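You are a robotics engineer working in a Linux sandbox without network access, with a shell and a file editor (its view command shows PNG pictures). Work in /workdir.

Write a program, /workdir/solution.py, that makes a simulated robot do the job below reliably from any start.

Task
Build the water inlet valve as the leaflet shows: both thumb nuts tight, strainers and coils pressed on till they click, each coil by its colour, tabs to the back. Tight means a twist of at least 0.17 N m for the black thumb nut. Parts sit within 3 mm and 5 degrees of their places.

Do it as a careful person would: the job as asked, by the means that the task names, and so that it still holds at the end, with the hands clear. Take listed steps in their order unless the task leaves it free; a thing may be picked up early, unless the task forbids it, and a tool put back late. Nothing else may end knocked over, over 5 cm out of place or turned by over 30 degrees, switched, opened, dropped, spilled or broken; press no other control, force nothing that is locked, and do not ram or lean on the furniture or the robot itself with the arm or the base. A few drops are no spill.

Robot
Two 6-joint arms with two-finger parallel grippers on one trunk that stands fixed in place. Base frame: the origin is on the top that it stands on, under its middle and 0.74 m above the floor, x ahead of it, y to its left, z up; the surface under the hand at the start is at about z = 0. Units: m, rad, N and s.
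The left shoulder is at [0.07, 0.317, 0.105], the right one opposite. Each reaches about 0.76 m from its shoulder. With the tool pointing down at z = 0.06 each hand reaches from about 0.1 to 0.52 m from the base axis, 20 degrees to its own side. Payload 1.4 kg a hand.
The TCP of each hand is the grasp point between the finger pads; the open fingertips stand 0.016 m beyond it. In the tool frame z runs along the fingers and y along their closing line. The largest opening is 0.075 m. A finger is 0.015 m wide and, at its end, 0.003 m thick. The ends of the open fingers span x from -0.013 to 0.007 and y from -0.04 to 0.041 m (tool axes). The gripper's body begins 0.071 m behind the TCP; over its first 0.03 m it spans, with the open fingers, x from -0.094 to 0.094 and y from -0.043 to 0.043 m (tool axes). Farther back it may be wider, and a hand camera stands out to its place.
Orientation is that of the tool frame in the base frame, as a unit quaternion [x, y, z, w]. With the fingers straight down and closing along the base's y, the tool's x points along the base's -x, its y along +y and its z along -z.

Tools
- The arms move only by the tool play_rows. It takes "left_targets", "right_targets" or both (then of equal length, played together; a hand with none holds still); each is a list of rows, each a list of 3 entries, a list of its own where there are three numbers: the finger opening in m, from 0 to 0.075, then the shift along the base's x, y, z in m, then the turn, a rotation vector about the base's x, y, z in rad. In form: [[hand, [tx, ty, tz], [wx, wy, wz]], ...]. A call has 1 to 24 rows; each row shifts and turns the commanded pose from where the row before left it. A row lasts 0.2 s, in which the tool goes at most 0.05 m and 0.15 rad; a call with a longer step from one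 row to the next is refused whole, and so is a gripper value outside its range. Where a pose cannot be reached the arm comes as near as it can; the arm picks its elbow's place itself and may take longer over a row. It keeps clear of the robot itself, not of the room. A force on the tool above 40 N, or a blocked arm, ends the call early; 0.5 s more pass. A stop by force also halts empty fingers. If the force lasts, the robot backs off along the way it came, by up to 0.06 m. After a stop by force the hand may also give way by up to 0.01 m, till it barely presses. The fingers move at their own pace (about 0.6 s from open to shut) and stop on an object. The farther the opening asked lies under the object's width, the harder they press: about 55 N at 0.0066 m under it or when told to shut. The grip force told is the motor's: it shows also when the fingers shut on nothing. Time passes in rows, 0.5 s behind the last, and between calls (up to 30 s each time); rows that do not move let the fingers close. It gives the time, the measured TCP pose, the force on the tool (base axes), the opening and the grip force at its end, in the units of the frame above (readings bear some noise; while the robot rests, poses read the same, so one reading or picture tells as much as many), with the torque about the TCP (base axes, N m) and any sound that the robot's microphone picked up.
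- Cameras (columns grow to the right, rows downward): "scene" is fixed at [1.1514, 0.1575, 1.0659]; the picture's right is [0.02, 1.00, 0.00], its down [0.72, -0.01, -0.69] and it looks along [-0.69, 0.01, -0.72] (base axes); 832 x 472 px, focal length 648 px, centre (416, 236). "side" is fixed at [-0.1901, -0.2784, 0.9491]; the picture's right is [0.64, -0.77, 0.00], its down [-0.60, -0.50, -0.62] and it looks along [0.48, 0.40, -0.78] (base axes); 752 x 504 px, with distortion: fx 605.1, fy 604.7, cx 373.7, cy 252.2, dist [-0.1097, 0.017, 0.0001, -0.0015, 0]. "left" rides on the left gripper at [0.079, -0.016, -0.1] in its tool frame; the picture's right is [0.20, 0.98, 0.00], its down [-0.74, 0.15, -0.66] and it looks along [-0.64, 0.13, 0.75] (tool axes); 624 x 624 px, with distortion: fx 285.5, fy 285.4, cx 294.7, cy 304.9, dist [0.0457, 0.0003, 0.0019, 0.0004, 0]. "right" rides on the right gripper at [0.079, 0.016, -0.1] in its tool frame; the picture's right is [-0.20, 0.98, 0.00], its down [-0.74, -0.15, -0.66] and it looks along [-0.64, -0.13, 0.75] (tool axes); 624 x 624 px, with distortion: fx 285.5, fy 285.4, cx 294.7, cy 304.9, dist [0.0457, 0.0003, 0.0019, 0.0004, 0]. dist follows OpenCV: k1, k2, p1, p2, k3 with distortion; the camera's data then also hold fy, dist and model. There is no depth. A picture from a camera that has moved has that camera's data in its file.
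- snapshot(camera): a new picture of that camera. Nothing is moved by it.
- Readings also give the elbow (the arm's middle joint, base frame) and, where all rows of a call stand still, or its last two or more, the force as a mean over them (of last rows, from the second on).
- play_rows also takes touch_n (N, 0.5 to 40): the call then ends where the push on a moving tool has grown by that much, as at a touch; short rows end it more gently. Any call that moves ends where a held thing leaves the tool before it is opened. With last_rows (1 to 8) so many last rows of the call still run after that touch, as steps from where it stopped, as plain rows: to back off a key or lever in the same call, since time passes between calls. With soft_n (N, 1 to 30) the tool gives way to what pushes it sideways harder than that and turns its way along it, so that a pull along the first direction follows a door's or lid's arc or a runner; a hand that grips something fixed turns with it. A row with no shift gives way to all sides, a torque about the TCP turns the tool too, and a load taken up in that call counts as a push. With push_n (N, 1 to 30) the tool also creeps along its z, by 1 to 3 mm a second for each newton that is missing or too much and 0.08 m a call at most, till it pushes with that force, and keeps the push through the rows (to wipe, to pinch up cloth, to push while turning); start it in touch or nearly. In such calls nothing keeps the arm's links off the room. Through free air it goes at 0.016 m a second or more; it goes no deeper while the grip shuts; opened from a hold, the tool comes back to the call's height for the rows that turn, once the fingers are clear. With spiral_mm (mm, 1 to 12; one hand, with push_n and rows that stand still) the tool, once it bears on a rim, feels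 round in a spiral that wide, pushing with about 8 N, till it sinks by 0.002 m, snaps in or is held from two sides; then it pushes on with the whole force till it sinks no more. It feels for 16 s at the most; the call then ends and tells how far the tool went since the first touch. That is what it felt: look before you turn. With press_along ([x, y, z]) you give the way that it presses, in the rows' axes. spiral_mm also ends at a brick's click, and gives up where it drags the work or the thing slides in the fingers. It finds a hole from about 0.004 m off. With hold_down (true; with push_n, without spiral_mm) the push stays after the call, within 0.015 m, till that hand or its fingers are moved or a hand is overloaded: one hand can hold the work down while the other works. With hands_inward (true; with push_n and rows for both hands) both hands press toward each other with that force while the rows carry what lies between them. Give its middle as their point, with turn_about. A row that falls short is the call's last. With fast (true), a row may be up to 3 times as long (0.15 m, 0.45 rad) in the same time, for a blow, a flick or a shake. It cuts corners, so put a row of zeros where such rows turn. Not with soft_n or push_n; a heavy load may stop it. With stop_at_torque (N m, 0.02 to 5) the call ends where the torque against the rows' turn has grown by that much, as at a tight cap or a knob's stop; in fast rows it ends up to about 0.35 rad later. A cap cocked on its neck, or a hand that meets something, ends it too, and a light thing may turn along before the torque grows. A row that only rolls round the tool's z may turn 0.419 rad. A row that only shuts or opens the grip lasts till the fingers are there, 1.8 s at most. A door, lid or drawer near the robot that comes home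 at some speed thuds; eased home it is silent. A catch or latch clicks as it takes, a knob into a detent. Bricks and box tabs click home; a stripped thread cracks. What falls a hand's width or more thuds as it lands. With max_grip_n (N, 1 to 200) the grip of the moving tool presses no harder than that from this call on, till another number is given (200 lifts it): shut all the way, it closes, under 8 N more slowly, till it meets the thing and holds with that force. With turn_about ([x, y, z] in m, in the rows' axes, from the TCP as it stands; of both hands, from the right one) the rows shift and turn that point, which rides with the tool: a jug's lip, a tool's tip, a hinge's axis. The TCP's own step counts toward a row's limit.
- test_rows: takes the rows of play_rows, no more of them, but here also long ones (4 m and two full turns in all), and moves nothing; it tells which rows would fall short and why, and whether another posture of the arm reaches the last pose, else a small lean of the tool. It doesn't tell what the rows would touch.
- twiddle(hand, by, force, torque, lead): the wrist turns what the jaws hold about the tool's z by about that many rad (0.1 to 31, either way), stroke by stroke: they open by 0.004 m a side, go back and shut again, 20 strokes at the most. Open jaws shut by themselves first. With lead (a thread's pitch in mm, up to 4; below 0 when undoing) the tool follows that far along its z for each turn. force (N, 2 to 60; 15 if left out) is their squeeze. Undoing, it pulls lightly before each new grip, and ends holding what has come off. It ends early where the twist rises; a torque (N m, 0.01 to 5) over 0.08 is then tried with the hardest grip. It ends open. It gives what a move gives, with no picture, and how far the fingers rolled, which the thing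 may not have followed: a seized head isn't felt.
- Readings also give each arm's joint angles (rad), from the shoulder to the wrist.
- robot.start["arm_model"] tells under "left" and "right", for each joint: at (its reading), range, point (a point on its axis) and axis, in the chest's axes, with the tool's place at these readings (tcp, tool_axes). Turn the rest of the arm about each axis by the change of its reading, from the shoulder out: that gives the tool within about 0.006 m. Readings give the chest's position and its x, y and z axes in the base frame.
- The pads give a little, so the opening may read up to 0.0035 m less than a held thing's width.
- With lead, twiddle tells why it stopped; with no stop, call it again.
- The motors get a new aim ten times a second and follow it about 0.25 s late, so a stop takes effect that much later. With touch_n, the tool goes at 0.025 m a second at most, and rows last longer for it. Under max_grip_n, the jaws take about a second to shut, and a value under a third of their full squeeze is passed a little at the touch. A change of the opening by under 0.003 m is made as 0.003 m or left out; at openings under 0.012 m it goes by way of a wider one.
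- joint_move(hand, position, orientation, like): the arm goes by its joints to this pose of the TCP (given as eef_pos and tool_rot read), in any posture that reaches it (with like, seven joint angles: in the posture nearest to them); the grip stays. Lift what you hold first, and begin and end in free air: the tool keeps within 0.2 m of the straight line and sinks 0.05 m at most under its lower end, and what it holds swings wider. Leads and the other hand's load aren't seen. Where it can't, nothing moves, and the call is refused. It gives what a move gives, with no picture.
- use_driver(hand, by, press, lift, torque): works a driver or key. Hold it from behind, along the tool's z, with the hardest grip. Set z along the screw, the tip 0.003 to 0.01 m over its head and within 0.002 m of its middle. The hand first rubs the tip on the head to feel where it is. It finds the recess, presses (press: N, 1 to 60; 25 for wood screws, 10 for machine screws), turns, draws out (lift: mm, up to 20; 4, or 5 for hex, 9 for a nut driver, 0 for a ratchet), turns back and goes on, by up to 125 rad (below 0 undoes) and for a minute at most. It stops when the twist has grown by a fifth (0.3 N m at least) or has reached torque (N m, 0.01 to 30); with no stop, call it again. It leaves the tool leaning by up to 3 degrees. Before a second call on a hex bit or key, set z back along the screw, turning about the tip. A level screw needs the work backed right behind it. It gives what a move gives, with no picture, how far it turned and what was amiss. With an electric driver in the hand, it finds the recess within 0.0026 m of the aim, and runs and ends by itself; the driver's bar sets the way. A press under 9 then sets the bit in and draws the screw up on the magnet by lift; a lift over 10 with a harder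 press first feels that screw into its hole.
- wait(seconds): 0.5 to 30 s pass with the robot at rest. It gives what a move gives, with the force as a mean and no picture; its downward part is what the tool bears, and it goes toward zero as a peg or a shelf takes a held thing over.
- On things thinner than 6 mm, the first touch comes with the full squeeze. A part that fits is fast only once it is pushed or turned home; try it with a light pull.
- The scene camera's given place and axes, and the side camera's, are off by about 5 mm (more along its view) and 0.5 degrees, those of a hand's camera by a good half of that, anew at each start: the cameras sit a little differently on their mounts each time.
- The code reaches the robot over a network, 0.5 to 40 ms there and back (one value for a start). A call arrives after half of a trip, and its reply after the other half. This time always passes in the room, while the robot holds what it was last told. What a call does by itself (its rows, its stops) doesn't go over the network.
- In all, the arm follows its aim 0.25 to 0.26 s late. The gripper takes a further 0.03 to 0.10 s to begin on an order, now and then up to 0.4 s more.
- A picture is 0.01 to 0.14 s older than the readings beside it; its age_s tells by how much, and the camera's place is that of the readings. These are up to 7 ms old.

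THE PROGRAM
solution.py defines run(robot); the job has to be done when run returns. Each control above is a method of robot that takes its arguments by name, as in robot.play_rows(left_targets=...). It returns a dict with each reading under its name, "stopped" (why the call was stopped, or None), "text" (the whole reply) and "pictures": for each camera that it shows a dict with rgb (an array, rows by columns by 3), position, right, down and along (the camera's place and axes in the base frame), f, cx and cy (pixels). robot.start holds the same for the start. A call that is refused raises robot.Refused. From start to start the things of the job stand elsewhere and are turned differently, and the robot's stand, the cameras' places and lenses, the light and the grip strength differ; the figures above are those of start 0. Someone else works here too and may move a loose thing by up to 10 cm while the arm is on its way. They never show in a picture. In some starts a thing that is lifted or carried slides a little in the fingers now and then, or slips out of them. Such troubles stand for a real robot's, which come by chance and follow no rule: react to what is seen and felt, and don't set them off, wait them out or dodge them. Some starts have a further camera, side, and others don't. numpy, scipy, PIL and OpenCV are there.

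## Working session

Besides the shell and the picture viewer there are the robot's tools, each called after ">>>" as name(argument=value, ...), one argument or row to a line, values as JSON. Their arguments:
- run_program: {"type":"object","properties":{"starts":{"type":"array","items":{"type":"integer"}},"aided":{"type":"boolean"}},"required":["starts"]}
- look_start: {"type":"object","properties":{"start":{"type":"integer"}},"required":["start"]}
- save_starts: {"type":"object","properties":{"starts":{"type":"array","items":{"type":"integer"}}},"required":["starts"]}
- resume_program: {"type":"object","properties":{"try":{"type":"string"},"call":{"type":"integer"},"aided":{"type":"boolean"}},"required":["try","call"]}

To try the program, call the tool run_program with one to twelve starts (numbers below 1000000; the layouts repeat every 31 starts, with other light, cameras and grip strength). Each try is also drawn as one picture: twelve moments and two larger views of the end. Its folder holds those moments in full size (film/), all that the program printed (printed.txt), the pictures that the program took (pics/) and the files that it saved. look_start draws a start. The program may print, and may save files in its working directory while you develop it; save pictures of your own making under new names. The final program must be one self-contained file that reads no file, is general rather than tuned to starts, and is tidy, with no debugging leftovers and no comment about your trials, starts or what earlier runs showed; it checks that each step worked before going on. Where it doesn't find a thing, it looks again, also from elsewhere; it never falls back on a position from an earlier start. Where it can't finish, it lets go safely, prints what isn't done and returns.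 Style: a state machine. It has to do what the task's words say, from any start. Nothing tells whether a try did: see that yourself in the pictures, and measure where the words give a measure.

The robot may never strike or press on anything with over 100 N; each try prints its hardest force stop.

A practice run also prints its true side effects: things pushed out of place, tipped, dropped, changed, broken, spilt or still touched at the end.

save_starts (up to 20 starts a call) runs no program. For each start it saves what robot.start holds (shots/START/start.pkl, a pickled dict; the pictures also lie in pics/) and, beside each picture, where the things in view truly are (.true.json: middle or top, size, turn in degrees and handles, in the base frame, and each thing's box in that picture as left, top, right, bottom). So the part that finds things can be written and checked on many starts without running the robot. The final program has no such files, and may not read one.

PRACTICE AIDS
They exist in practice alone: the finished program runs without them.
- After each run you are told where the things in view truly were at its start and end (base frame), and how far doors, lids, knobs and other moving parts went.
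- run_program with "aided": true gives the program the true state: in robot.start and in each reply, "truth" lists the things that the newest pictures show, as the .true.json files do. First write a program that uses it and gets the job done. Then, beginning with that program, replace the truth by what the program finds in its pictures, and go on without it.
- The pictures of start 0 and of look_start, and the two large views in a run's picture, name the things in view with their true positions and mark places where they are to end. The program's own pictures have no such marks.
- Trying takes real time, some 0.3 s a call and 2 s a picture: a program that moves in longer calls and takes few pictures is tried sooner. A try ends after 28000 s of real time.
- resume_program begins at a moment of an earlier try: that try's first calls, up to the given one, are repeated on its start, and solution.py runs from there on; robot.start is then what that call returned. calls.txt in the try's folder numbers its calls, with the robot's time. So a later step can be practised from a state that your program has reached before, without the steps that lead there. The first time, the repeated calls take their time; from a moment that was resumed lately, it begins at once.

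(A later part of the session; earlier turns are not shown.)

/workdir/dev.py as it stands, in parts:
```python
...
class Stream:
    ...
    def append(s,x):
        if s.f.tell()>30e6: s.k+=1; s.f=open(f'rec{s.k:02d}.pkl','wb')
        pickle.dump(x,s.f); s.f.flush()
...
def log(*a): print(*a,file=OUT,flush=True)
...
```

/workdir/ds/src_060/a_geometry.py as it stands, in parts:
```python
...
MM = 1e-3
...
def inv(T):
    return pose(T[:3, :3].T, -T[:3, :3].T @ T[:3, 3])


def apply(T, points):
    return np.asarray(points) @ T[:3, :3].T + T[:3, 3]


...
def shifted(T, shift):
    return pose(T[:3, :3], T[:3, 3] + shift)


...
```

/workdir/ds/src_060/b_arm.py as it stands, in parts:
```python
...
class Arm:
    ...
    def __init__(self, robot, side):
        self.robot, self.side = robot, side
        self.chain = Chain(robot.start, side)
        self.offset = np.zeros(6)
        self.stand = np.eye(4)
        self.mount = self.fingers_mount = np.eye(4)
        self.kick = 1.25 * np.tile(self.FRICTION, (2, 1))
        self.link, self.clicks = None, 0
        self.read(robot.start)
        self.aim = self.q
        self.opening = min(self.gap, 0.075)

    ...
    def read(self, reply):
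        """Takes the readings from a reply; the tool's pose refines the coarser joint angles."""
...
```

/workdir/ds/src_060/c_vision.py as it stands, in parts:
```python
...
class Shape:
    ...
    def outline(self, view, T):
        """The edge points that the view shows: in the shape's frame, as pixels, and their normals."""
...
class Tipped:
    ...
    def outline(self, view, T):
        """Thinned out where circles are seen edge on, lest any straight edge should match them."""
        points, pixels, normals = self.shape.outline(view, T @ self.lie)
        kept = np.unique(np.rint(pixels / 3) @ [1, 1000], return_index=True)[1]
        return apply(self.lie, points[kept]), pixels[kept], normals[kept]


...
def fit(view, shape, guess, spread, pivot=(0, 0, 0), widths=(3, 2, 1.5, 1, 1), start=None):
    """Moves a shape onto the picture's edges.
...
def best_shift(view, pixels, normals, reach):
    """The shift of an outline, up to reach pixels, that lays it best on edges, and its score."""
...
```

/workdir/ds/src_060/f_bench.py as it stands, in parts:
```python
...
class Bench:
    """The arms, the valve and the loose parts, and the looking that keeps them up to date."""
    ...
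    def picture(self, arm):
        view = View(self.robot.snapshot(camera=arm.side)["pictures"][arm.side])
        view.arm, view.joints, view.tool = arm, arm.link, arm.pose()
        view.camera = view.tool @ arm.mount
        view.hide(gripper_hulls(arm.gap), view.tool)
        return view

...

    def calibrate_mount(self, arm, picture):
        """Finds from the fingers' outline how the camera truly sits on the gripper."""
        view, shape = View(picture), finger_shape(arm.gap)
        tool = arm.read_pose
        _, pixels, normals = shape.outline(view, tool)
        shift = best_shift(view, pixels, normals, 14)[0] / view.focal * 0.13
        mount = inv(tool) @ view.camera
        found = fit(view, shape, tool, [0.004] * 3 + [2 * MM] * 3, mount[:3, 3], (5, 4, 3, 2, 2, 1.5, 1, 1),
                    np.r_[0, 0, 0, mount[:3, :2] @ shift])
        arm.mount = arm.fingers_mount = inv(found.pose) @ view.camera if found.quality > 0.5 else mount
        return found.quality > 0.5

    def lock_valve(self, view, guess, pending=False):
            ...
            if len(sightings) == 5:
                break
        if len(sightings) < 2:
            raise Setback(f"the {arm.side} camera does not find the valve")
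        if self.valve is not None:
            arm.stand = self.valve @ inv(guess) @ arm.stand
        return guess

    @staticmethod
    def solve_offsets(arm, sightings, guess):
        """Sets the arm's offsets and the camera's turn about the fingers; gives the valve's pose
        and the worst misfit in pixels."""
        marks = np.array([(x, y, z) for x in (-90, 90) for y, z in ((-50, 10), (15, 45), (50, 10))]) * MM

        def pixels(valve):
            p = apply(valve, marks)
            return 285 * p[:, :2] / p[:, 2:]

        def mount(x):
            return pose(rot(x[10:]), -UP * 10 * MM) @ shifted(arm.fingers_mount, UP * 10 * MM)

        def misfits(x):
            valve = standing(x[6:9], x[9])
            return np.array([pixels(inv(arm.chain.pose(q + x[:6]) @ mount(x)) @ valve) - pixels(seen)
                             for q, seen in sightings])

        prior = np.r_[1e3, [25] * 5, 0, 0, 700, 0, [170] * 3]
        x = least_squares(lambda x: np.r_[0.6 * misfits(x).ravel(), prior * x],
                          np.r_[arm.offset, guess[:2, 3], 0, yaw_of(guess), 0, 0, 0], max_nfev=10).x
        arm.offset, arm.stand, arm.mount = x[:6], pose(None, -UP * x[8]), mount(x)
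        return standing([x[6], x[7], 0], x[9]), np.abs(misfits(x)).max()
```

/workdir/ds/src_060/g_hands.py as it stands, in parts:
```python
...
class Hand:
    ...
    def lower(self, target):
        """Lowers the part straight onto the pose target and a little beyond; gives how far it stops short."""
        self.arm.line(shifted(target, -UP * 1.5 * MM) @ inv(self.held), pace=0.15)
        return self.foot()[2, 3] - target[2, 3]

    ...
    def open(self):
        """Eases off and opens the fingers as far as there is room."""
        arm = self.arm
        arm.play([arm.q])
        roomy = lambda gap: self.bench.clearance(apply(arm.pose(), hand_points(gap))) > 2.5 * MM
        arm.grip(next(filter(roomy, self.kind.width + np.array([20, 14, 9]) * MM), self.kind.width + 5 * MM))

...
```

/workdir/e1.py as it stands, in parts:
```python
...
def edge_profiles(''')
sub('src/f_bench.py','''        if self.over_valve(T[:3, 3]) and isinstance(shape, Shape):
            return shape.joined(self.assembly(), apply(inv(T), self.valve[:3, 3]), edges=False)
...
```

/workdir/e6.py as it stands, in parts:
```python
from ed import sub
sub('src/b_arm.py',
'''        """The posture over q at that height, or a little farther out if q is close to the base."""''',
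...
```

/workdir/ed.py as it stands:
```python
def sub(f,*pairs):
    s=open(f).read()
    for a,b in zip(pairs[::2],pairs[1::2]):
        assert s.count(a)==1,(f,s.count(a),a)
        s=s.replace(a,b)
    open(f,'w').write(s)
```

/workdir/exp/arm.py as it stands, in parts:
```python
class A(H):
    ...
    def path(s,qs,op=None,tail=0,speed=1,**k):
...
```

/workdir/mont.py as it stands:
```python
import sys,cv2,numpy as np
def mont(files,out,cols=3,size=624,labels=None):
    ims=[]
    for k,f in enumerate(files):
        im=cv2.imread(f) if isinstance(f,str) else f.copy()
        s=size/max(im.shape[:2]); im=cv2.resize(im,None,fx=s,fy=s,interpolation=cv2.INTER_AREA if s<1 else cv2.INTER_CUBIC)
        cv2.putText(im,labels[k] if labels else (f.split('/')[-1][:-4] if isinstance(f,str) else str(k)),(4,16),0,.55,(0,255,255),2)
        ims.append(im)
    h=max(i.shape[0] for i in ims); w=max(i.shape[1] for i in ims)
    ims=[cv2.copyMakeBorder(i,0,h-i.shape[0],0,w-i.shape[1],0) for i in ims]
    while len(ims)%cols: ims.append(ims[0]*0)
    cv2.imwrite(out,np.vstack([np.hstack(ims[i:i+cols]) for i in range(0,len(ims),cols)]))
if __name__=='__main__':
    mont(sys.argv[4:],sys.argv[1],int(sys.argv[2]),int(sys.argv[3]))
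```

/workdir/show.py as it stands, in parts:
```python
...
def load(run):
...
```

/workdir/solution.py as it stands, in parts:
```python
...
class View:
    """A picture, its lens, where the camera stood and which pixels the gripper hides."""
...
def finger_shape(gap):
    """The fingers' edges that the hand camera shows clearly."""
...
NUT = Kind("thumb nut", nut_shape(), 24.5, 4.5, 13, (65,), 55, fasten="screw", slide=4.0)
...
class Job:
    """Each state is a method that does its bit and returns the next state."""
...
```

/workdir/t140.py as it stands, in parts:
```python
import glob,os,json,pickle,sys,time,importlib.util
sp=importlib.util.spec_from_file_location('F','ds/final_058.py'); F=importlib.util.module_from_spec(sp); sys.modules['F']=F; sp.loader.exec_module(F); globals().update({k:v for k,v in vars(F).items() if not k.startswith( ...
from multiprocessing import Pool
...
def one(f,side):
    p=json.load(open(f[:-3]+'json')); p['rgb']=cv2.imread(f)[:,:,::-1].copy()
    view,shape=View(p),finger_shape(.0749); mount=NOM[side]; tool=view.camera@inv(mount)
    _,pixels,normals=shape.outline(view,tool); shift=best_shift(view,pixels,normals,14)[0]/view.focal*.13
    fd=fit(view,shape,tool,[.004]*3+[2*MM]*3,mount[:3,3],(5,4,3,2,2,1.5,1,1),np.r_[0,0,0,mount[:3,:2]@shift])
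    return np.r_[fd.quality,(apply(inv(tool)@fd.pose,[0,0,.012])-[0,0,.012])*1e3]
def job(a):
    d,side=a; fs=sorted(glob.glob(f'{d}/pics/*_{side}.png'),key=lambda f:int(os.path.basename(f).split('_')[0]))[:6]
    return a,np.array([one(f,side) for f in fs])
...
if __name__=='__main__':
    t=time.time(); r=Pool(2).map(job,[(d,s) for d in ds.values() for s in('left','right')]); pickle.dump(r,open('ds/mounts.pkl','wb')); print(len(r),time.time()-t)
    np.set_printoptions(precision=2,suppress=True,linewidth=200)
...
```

```bash
cd /workdir && sed -n '/^def fit(/,/^def /p' src/c_vision.py | head -50; python - <<'E'
s=open('t140.py').read()
a=s.index("    _,pixels,normals=shape"); b=s.index("    return np.r_[fd.quality")
s=s[:a]+'''    fits=[]
    for depth in (0,-3,3,-6,6,-9,9):
        guess=shifted(tool,view.camera[:3,2]*depth*MM)
        _,pixels,normals=shape.outline(view,guess); shift=best_shift(view,pixels,normals,22)[0]/view.focal*.13
        fits.append(fit(view,shape,guess,[.004]*3+[2*MM]*3,mount[:3,3],(5,4,3,2,2,1.5,1,1),np.r_[0,0,0,mount[:3,:2]@shift]))
    if 'start1025' in f or 'start450/pics/000' in f: print(f,[(round(x.quality,2),np.round((apply(inv(tool)@x.pose,[0,0,.012])-[0,0,.012])*1e3,1).tolist()) for x in fits])
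    fd=max(fits,key=lambda x:x.quality)
'''+s[b:]
s=s.replace("[:6]","[:4]").replace('mounts.pkl','mounts2.pkl')
open('t141.py','w').write(s)
E
OMP_NUM_THREADS=1 timeout 300 python t141.py
```

```text
def fit(view, shape, guess, spread, pivot=(0, 0, 0), widths=(3, 2, 1.5, 1, 1), start=None):
    """Moves a shape onto the picture's edges.

    spread holds the doubts about guess: three turns about pivot and three shifts, in its own axes.
    """
    place = lambda x: stepped(guess @ pose(None, pivot), x) @ pose(None, np.negative(pivot))
    x = np.zeros(6) if start is None else start
    prior = np.asarray(spread, float) ** -2
    for width in widths:
        points, pixels, normals = shape.outline(view, place(x))
        if len(points) < 12:
            return Fit(guess, 0.0, len(points))
        offset, weight = nearest_edges(view, pixels, normals, width)
        J = np.stack([((view.project(apply(place(x + 1e-5 * e), points)) - pixels) * normals).sum(1) / 1e-5
                      for e in np.eye(6)], 1)
        change = np.zeros(6)
        for _ in range(4):
            w = 3 * weight / (1 + ((offset - J @ change) / (0.4 * width)) ** 2)
            change = np.linalg.solve(J.T @ (J * w[:, None]) + np.diag(prior), J.T @ (w * offset) - prior * x)
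        x = x + change
    return Fit(place(x), float((weight * (np.abs(offset - J @ change) < 0.8)).mean()), len(points))


def matches(view, shape, T):
runs/053_start450/pics/000_left.png [(0.57, [2.6, 0.5, 2.5]), (0.88, [5.6, -2.1, -3.9]), (0.59, [1.5, 1.0, 3.3]), (0.88, [5.6, -2.1, -3.9]), (0.56, [1.3, 1.1, 3.7]), (0.88, [5.6, -2.1, -3.9]), (0.56, [1.0, 1.4, 4.3])]
runs/053_start450/pics/000_right.png [(0.95, [1.3, 1.7, 0.3]), (0.95, [1.3, 1.7, 0.3]), (0.95, [1.3, 1.7, 0.3]), (0.95, [1.3, 1.7, 0.2]), (0.94, [1.3, 1.7, 0.3]), (0.95, [1.4, 1.7, 0.2]), (0.94, [1.3, 1.7, 0.4])]
runs/059_start1025/pics/000_left.png [(0.93, [-0.4, -0.2, -0.3]), (0.93, [-0.4, -0.2, -0.3]), (0.93, [-0.4, -0.2, -0.2]), (0.93, [-0.4, -0.2, -0.3]), (0.93, [-0.4, -0.2, -0.2]), (0.93, [-0.4, -0.2, -0.3]), (0.93, [-0.4, -0.2, -0.2])]
runs/059_start1025/pics/020_left.png [(0.79, [-0.4, -0.1, -0.1]), (0.78, [-0.4, -0.1, -0.1]), (0.79, [-0.4, -0.1, -0.0]), (0.78, [-0.4, -0.1, -0.1]), (0.79, [-0.4, -0.1, -0.0]), (0.46, [3.4, -2.9, -6.5]), (0.78, [-0.4, -0.1, 0.0])]
runs/059_start1025/pics/024_left.png [(0.83, [-0.5, -0.2, -0.0]), (0.83, [-0.5, -0.2, -0.0]), (0.83, [-0.5, -0.2, -0.0]), (0.83, [-0.5, -0.2, -0.1]), (0.82, [-0.5, -0.2, 0.0]), (0.49, [3.3, -2.9, -6.3]), (0.54, [-5.8, 3.7, 8.9])]
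runs/059_start1025/pics/027_left.png [(0.89, [-0.3, -0.2, -0.1]), (0.89, [-0.3, -0.2, -0.2]), (0.89, [-0.3, -0.2, -0.1]), (0.89, [-0.3, -0.2, -0.2]), (0.89, [-0.3, -0.2, -0.1]), (0.52, [4.5, -3.8, -8.4]), (0.89, [-0.3, -0.2, -0.1])]
runs/059_start1025/pics/000_right.png [(0.54, [1.0, -0.9, -1.6]), (0.53, [1.2, -0.8, -1.9]), (0.54, [0.9, -1.1, -1.3]), (0.79, [6.0, 2.9, -10.0]), (0.51, [-1.2, -2.6, 2.3]), (0.79, [6.0, 2.9, -10.1]), (0.51, [-3.4, -4.2, 5.9])]
runs/059_start1025/pics/074_right.png [(0.46, [0.4, -1.4, -0.1]), (0.47, [1.3, 4.8, -2.2]), (0.45, [-0.4, -2.0, 1.2]), (0.83, [6.0, 3.0, -10.0]), (0.45, [-1.3, -2.6, 2.5]), (0.83, [6.0, 3.0, -10.1]), (0.41, [-3.0, -3.9, 5.7])]
runs/059_start1025/pics/079_right.png [(0.54, [-0.1, -1.8, 0.5]), (0.53, [-0.0, -1.7, 0.3]), (0.53, [-2.6, -3.7, 4.7]), (0.86, [6.0, 3.0, -10.2]), (0.55, [-2.7, -3.7, 4.9]), (0.87, [6.0, 3.0, -10.2]), (0.52, [-4.5, -5.1, 8.2])]
runs/059_start1025/pics/083_right.png [(0.55, [0.6, 5.0, -1.5]), (0.54, [4.5, 3.7, -6.6]), (0.54, [0.5, 5.0, -1.3]), (0.87, [6.0, 3.0, -10.2]), (0.48, [-2.3, 6.0, 3.2]), (0.87, [6.1, 3.0, -10.2]), (0.44, [-3.5, 6.4, 4.9])]
216 43.70472240447998
('runs/041_start387', 'right') q [0.72 0.88 0.9  0.9 ] y [-0.6  -0.55 -0.57 -0.57]
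('runs/053_start449', 'right') q [0.75 0.91 0.93 0.91] y [1.77 1.86 1.85 1.85]
('runs/051_start431', 'left') q [0.76 0.91 0.81 0.9 ] y [2.13 2.14 2.18 2.15]
('runs/038_start358', 'right') q [0.76 0.74 0.91 0.8 ] y [1.14 1.31 1.31 1.34]
('runs/055_start1007', 'right') q [0.77 0.89 0.91 0.91] y [-0.69 -0.66 -0.67 -0.67]
('runs/058_start1018', 'right') q [0.77 0.88 0.9  0.87] y [-0.64 -0.65 -0.66 -0.64]
('runs/046_start420', 'right') q [0.77 0.86 0.92 0.88] y [-1.31 -1.12 -1.14 -1.15]
('runs/042_start411', 'right') q [0.78 0.85 0.89 0.86] y [2.41 2.56 2.54 2.55]
('runs/046_start418', 'right') q [0.79 0.89 0.91 0.9 ] y [2.56 2.66 2.66 2.66]
('runs/041_start389', 'right') q [0.79 0.89 0.92 0.91] y [0.44 0.56 0.56 0.55]
('runs/041_start374', 'right') q [0.79 0.89 0.81 0.85] y [1.16 1.26 1.27 1.28]
('runs/055_start1009', 'right') q [0.79 0.75 0.9  0.93] y [3.7  3.8  3.77 3.78]
0.6 3 dy mean/max 0.03 0.05 d 0.58 0.6
0.7 59 dy mean/max 0.05 0.19 d 0.18 0.51
0.8 396 dy mean/max 0.02 0.4 d 0.11 1.22
0.9 406 dy mean/max 0.01 0.06 d 0.05 0.3
start q pct [0.76 0.79 0.87 0.93] best q min [0.85 0.86 0.87 0.88 0.89]
```

```bash
cd /workdir && sed -n '/^class Bench/,/    def [a-z]/p' src/f_bench.py | head -30; python - <<'E'
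from ed import sub
s=open('src/f_bench.py').read()
a=s.index('    def calibrate_mount(self'); b=s.index('        return found.quality > 0.5\n',a)+len('        return found.quality > 0.5\n')
s=s[:a]+'''    @staticmethod
    def calibrate_mount(arm, picture):
        """Finds from the fingers' outline how the camera truly sits on the gripper; the best fit is kept."""
        view, shape = View(picture), finger_shape(arm.gap)
        mount = inv(arm.read_pose) @ view.camera
        for depth in np.arange(-15, 16, 3) * MM:
            tool = shifted(arm.read_pose, view.camera[:3, 2] * depth)
            _, pixels, normals = shape.outline(view, tool)
            shift = best_shift(view, pixels, normals, 22)[0] / view.focal * 0.13
            found = fit(view, shape, tool, [0.004] * 3 + [2 * MM] * 3, mount[:3, 3], (5, 4, 3, 2, 2, 1.5, 1, 1),
                        np.r_[0, 0, 0, mount[:3, :2] @ shift])
            if found.quality >= arm.mount_quality:
                arm.mount_quality = found.quality
                arm.mount = arm.fingers_mount = inv(found.pose) @ view.camera if found.quality > 0.5 else mount
'''+s[b:]
open('src/f_bench.py','w').write(s)
sub('src/f_bench.py','''        view = View(self.robot.snapshot(camera=arm.side)["pictures"][arm.side])
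''','''        """A new view; those of the first survey also serve for the mount, till it is known well."""
        picture = self.robot.snapshot(camera=arm.side)["pictures"][arm.side]
        if self.builder is None and arm.mount_quality < 0.85:
            self.calibrate_mount(arm, picture)
        view = View(picture)
''')
sub('src/b_arm.py','''        self.mount = self.fingers_mount = np.eye(4)
''','''        self.mount = self.fingers_mount = np.eye(4)
        self.mount_quality = 0.0
''')
E
grep -n 'builder *=\|builder, self.helper *=' src/f_bench.py
python final.py; cp solution.py ds/final_062.py
python - <<'E'
s=open('t140.py').read().replace('final_058','final_062').replace('[:6]','[:3]').replace('mounts.pkl','mounts3.pkl')
a=s.index("    _,pixels,normals=shape"); b=s.index("def job(a)")
s=s[:a]+'''    from types import SimpleNamespace as NS
    arm=NS(gap=.0749,read_pose=tool,mount_quality=0.0); Bench.calibrate_mount(arm,p)
    return np.r_[arm.mount_quality,(apply(mount@inv(arm.mount),[0,0,.012])-[0,0,.012])*1e3]
'''+s[b:]
open('t142.py','w').write(s+'''
    old=dict(pickle.load(open('ds/mounts.pkl','rb')))
    d=sorted((round(float(np.linalg.norm(m[0,1:]-old[a][0,1:])),2),a) for a,m in r); print('change vs old: median',d[len(d)//2][0],d[-7:])
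''')
E
OMP_NUM_THREADS=1 timeout 200 python t142.py | tail -7
cat > exp/nut2.py <<'E'
def experiment(R):
    j=Job(R); b=j.bench; s=j.wake
    while s!=j.choose: s=s()
    log(' @ mounts',[a.mount_quality for a in b.arms])
    j.seat=[x for x in b.seats if x.kind is NUT][0]
    while s!=j.check: s=s()
E
./mk.sh; python smoke.py 028_start52 130; ./mk.sh exp/nut2.py; cp -r src ds/src_061
```

```text
class Bench:
    """The arms, the valve and the loose parts, and the looking that keeps them up to date."""

    TRAVEL = 0.135  # height of the TCP at which an empty hand clears everything

    def __init__(self, robot):
        self.robot = robot
        self.arms = [Arm(robot, side) for side in ("left", "right")]
        self.builder = self.helper = self.active = None
        self.chance = np.random.default_rng(0)
        self.valve, self.valve_lost = None, False
        self.parts, self.trays, self.blocked = [], [], []
        self.seats = [Seat(kind, np.array([x * MM, y * MM, kind.seated])) for kind, x, y in LEAFLET]

    def assembly(self, pending=False, exact=False):
56:        self.builder = self.helper = self.active = None
lines 2455 long 0 trailing ws 0 3+ blanks 0
suspect 1969     def open(self):
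suspect 1977         self.open()
suspect 2094         self.open()
print 2170 print(f"A nut is tight: its twist reads {twists[-1]:.2f} N m.")
print 2203 print(f"Setback: {setback}.")
print 2318 print(f"The {self.seat.kind.name} is jammed on the rim of its tray.")
print 2451 print("Not done: " + ", ".join(missing) + "." if missing else "The valve is built.")
('runs/055_start1009', 'right') q [0.79 0.75 0.9 ] y [3.7  3.8  3.77]
0.6 3 dy mean/max 0.03 0.05 d 0.57 0.6
0.7 49 dy mean/max 0.05 0.17 d 0.17 0.48
0.8 304 dy mean/max 0.02 0.4 d 0.1 1.28
0.9 292 dy mean/max 0.01 0.09 d 0.06 0.32
start q pct [0.76 0.79 0.87 0.93] best q min [0.83 0.84 0.85 0.87 0.88]
change vs old: median 0.06 [(0.13, ('runs/053_start449', 'left')), (0.14, ('runs/038_start360', 'left')), (0.3, ('runs/042_start412', 'right')), (2.5, ('runs/051_start429', 'right')), (3.33, ('runs/059_start1030', 'left')), (7.61, ('runs/053_start450', 'left')), (10.55, ('runs/059_start1025', 'right'))]
smoke ok
```

>>> run_program(
  starts=[1025],
  aided=true,
)

```text
start 1025: the program ran to its end; ended at 512 s after 283 calls; force stops 0; side effects: none; picture: runs/061_start1025/film.png
truly, at the start (base frame, m): valve body middle [0.261, -0.078, 0.033], turned 34.0 degrees; diaphragm middle [0.161, 0.357, 0.007], turned -80.0 degrees; guide tube middle [0.276, 0.28, 0.027], turned -90.0 degrees; diaphragm middle [0.208, 0.379, 0.007], turned 167.0 degrees; guide tube middle [0.276, 0.21, 0.027], turned -90.0 degrees; diaphragm middle [0.206, 0.14, 0.011], turned -90.0 degrees; guide tube middle [0.276, 0.14, 0.027], turned -90.0 degrees; clamp plate middle [0.304, -0.35, 0.018], turned -90.0 degrees; black thumb nut middle [0.371, -0.29, 0.011], turned -90.0 degrees; strainer middle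 [0.346, 0.225, 0.013], turned -90.0 degrees; black thumb nut middle [0.371, -0.37, 0.011], turned -90.0 degrees; strainer middle [0.346, 0.155, 0.013], turned -90.0 degrees; red coil middle [0.149, -0.4, 0.02], turned 150.0 degrees; white coil middle [0.222, -0.447, 0.019], turned -108.0 degrees; blue coil middle [0.21, -0.278, 0.019], turned -90.0 degrees; coil tray middle [0.284, -0.35, 0.008], turned -90.0 degrees
truly, at the end (base frame, m): valve body middle [0.261, -0.077, 0.033], turned 33.0 degrees; diaphragm middle [0.161, 0.357, 0.007], turned -80.0 degrees; guide tube middle [0.276, 0.28, 0.027], turned -90.0 degrees; diaphragm middle [0.208, 0.379, 0.007], turned 167.0 degrees; guide tube middle [0.276, 0.21, 0.027], turned -90.0 degrees; diaphragm middle [0.206, 0.14, 0.011], turned -90.0 degrees; guide tube middle [0.276, 0.14, 0.027], turned -90.0 degrees; clamp plate middle [0.304, -0.35, 0.018], turned -90.0 degrees; black thumb nut middle [0.179, -0.114, 0.061], turned -57.0 degrees; strainer middle [0.346, 0.225, 0.013], turned -90.0 degrees; black thumb nut middle [0.371, -0.37, 0.011], turned -90.0 degrees; strainer middle [0.346, 0.155, 0.013], turned -90.0 degrees; red coil middle [0.149, -0.4, 0.02], turned 150.0 degrees; white coil middle [0.222, -0.447, 0.019], turned -108.0 degrees; blue coil middle [0.21, -0.278, 0.019], turned -90.0 degrees; coil tray middle [0.284, -0.35, 0.008], turned -90.0 degrees
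A nut is tight: its twist reads 0.93 N m.
```

```bash
cd /workdir && cp ds/final_062.py solution.py; grep -E ' @|CALIBRATED|HELD|REGRIP|TIGHTEN|SETBACK' runs/061_start1025/log.txt | cut -c1-160; diff ds/final_058.py solution.py | grep -c '^[<>]'
```

```text
CALIBRATED right [ 0.   -0.58 -0.66 -1.82  0.85 -3.05] [-0.   -0.   -0.68] [269.82 -79.4    0.  ]
CALIBRATED left [ 0.   -0.38 -0.09  1.15  2.81  1.84] [11.1  -0.96  0.01] [260.93 -70.72   0.  ]
 @ mounts [0.9337391750817041, 0.8935025990201998]
 HELD 34 [-0.11  0.05 20.08] by [-0.29  0.03  0.68] [ 0.03  0.07 -0.  ]
 REGRIP 0.0237 z 60.5
 REGRIP 0.0237 z 60.5
 REGRIP 0.024 z 59.6
 REGRIP 0.024 z 59.0
 REGRIP 0.024 z 59.6
 REGRIP 0.0237 z 60.6
 REGRIP 0.0237 z 60.8
 REGRIP 0.0237 z 59.8
 REGRIP 0.024 z 61.0
 REGRIP 0.024 z 60.7
 REGRIP 0.024 z 60.4
 REGRIP 0.024 z 60.7
 REGRIP 0.0237 z 60.8
 TIGHTEN 0.93 swing -0.27
30
```

```bash
cd /workdir && grep -H TIGHTEN runs/*/log.txt | awk '{print $3, $1}' | sort -rn | awk 'NR<=8{print} END{print NR" readings"}'; echo "cracks: $(grep -il crack runs/*/log.txt | wc -l)"; grep -ihoE 'heard[^0-9]{0,25}' runs/*/log.txt | sort | uniq -c | sort -rn | head -5; grep -i heard runs/061_start1025/log.txt | head -3; grep -n heard dev.py | cut -c1-200; cmp solution.py ds/final_062.py && echo "solution.py is the final file"
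```

```text
0.93 runs/061_start1025/log.txt:
0.55 runs/051_start438/log.txt:
0.55 runs/046_start420/log.txt:
0.55 runs/041_start389/log.txt:
0.55 runs/023_start33/log.txt:
0.54 runs/046_start423/log.txt:
0.54 runs/046_start417/log.txt:
0.54 runs/042_start406/log.txt:
224 readings
cracks: 0
    501 heard: snap']
     44 heard: snap', 'stops so far: 
     30 heard: thud']
      5 heard: thud', 'stops so far: 
      2 heard: pop']
solution.py is the final file
```

```bash
cd /workdir && sed -n 1,14p rp.py | cut -c1-200; python - <<'E'
import pickle,glob,gzip,numpy as np,os
for run in ('061_start1025','041_start374','051_start438'):
    f=[x for x in glob.glob(f'runs/{run}/*') if 'rec' in os.path.basename(x).lower()][0]
    REC=pickle.load((gzip.open if f.endswith('gz') else open)(f,'rb'))
    idx=[i for i,r in enumerate(REC) if 'stop_at_torque' in (r[1] or {})]
    last=[i for i,k in zip(idx,idx[1:]+[10**9]) if k-i>40][0]
    side='right' if 'right_targets' in REC[last][1] else 'left'; print(run)
    for r in REC[last:last+17]:
        d=r[2]
        if side+'_ft_torque' in d: print('  ',r[0],d[side+'_ft_torque'],d[side+'_wrist_force'],d[side+'_finger_gap'],d[side+'_gripper_force'],d[side+'_joint angles'][-1],str(d['stopped'])[:30])
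E
```

```text
"""replay(RUN, SRC, call): the Job as it stood just before that call's state began"""
import sys,glob,pickle,cv2
from show import load
def replay(RUN,src,upto):
    G={}
    exec(''.join(open(f).read() for f in sorted(glob.glob(src+'/*.py'))),sys.modules['__main__'].__dict__); G=sys.modules['__main__'].__dict__
    REC,FITS,S=load(RUN)
    class Play:
        class Refused(Exception): pass
        def __init__(s): s.start=REC[0][2]; s.n=0
        def __getattr__(s,name):
            def call(**k):
                s.n+=1; n,kk,r=REC[s.n]
                if n!=name:Traceback (most recent call last):
  File "<stdin>", line 5, in <module>
KeyError: 1
```

```bash
cd /workdir && python - <<'E'
from show import load
for run in ('061_start1025','041_start374'):
    REC=load(run)[0]
    idx=[i for i,r in enumerate(REC) if 'stop_at_torque' in (r[1] or {})]
    last=[i for i,k in zip(idx,idx[1:]+[10**9]) if k-i>40][0]
    side='right' if 'right_targets' in REC[last][1] else 'left'; print(run)
    for r in REC[last:last+19]:
        d=r[2]
        if side+'_ft_torque' in d: print('  ',r[0],d[side+'_ft_torque'],d[side+'_wrist_force'],d[side+'_finger_gap'],d[side+'_gripper_force'],d[side+'_joint angles'][-1],str(d['stopped'])[:30],[l for l in d.get('text','').splitlines() if 'heard' in l])
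E
```

```text
061_start1025
   play_rows [-0.22, 0.07, -0.27] [-2.5, -1.6, -1.0] 0.024 50.1 1.183 stopped in row 22 (right hand) []
   play_rows [-0.27, 0.06, -0.23] [-2.7, -0.6, -0.4] 0.024 50.6 1.166 None []
   play_rows [0.02, 0.02, -0.06] [-1.7, -1.0, -0.9] 0.0349 0.0 1.14 None []
   joint_move [-0.04, 0.02, 0.06] [-0.1, -0.2, 0.1] 0.0349 0.1 1.14 None []
   play_rows [-0.04, 0.02, -0.03] [0.7, 0.4, 1.0] 0.0349 0.0 -0.365 None []
   play_rows [-0.06, 0.08, -0.06] [-0.2, -0.6, -0.6] 0.0237 49.5 -0.363 None []
   play_rows [-0.11, 0.6, 0.24] [-0.2, 0.3, 0.8] 0.0237 49.7 -0.344 None []
   play_rows [-0.18, 0.39, 0.3] [-1.1, -2.2, -0.4] 0.0237 50.0 -0.29 None []
   play_rows [-0.17, 0.28, 0.35] [-0.1, -1.9, 0.4] 0.0237 50.1 -0.232 None []
   play_rows [-0.09, 0.33, 0.44] [-1.4, -1.7, -0.4] 0.0237 50.3 -0.175 None []
   play_rows [-0.19, 0.45, 0.93] [-0.6, -1.2, -0.7] 0.0237 49.7 -0.169 None []
   play_rows [-0.06, 0.11, 0.05] [0.6, -0.5, 0.7] 0.0237 50.2 -0.173 None []
   play_rows [-0.03, 0.0, 0.02] [-0.9, 0.2, -0.3] 0.0448 0.0 -0.175 None []
   joint_move [-0.03, 0.01, -0.01] [0.4, 0.4, 0.2] 0.0448 0.0 -0.175 None []
   play_rows [0.03, -0.02, -0.02] [0.0, 0.6, -1.0] 0.0448 0.1 -0.176 None []
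041_start374
   play_rows [0.31, -0.4, -0.23] [-0.4, 3.2, 1.1] 0.0232 50.4 -1.154 stopped in row 3 (right hand): []
   play_rows [0.17, -0.3, -0.22] [0.3, 4.3, 0.1] 0.0232 50.3 -1.178 None []
   play_rows [-0.02, 0.05, -0.05] [2.3, 3.8, 1.9] 0.0352 0.0 -1.201 None []
   joint_move [0.01, 0.03, 0.01] [0.0, -0.5, -0.1] 0.0352 0.1 -1.201 None []
   play_rows [0.0, 0.02, 0.03] [-0.2, 0.5, 0.6] 0.0352 0.1 -0.463 None []
   play_rows [0.02, -0.01, 0.01] [-0.6, -2.2, -0.4] 0.0352 0.1 -0.463 None []
   play_rows [-0.06, 0.19, -0.02] [-0.3, -1.8, -0.1] 0.0238 49.9 -0.463 None []
   play_rows [-0.1, 0.13, 0.3] [-0.3, 1.4, 0.2] 0.0238 50.0 -0.445 None []
   play_rows [-0.07, 0.32, 0.34] [0.7, -1.9, 0.4] 0.0238 50.4 -0.393 None []
   play_rows [-0.11, 0.26, 0.35] [-0.8, -1.1, 0.1] 0.0238 50.2 -0.339 None []
   play_rows [-0.13, 0.19, 0.39] [-2.1, -2.5, -0.6] 0.0238 49.9 -0.279 None []
   play_rows [-0.1, 0.13, 0.42] [-2.3, -2.7, 0.7] 0.0238 49.9 -0.227 None []
   play_rows [-0.09, 0.15, 0.46] [-1.5, -1.0, 0.6] 0.0238 49.8 -0.173 None []
   play_rows [-0.15, 0.11, 0.07] [-0.2, -0.7, 0.4] 0.0238 49.9 -0.173 None []
   play_rows [-0.01, 0.0, -0.01] [-0.4, -0.3, -0.9] 0.0448 0.0 -0.173 None []
   joint_move [0.0, 0.01, -0.01] [-0.2, -0.7, 0.7] 0.0448 0.0 -0.173 None []
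   play_rows [0.02, 0.0, -0.03] [0.6, 0.4, -0.4] 0.0448 0.1 -0.175 None []
```

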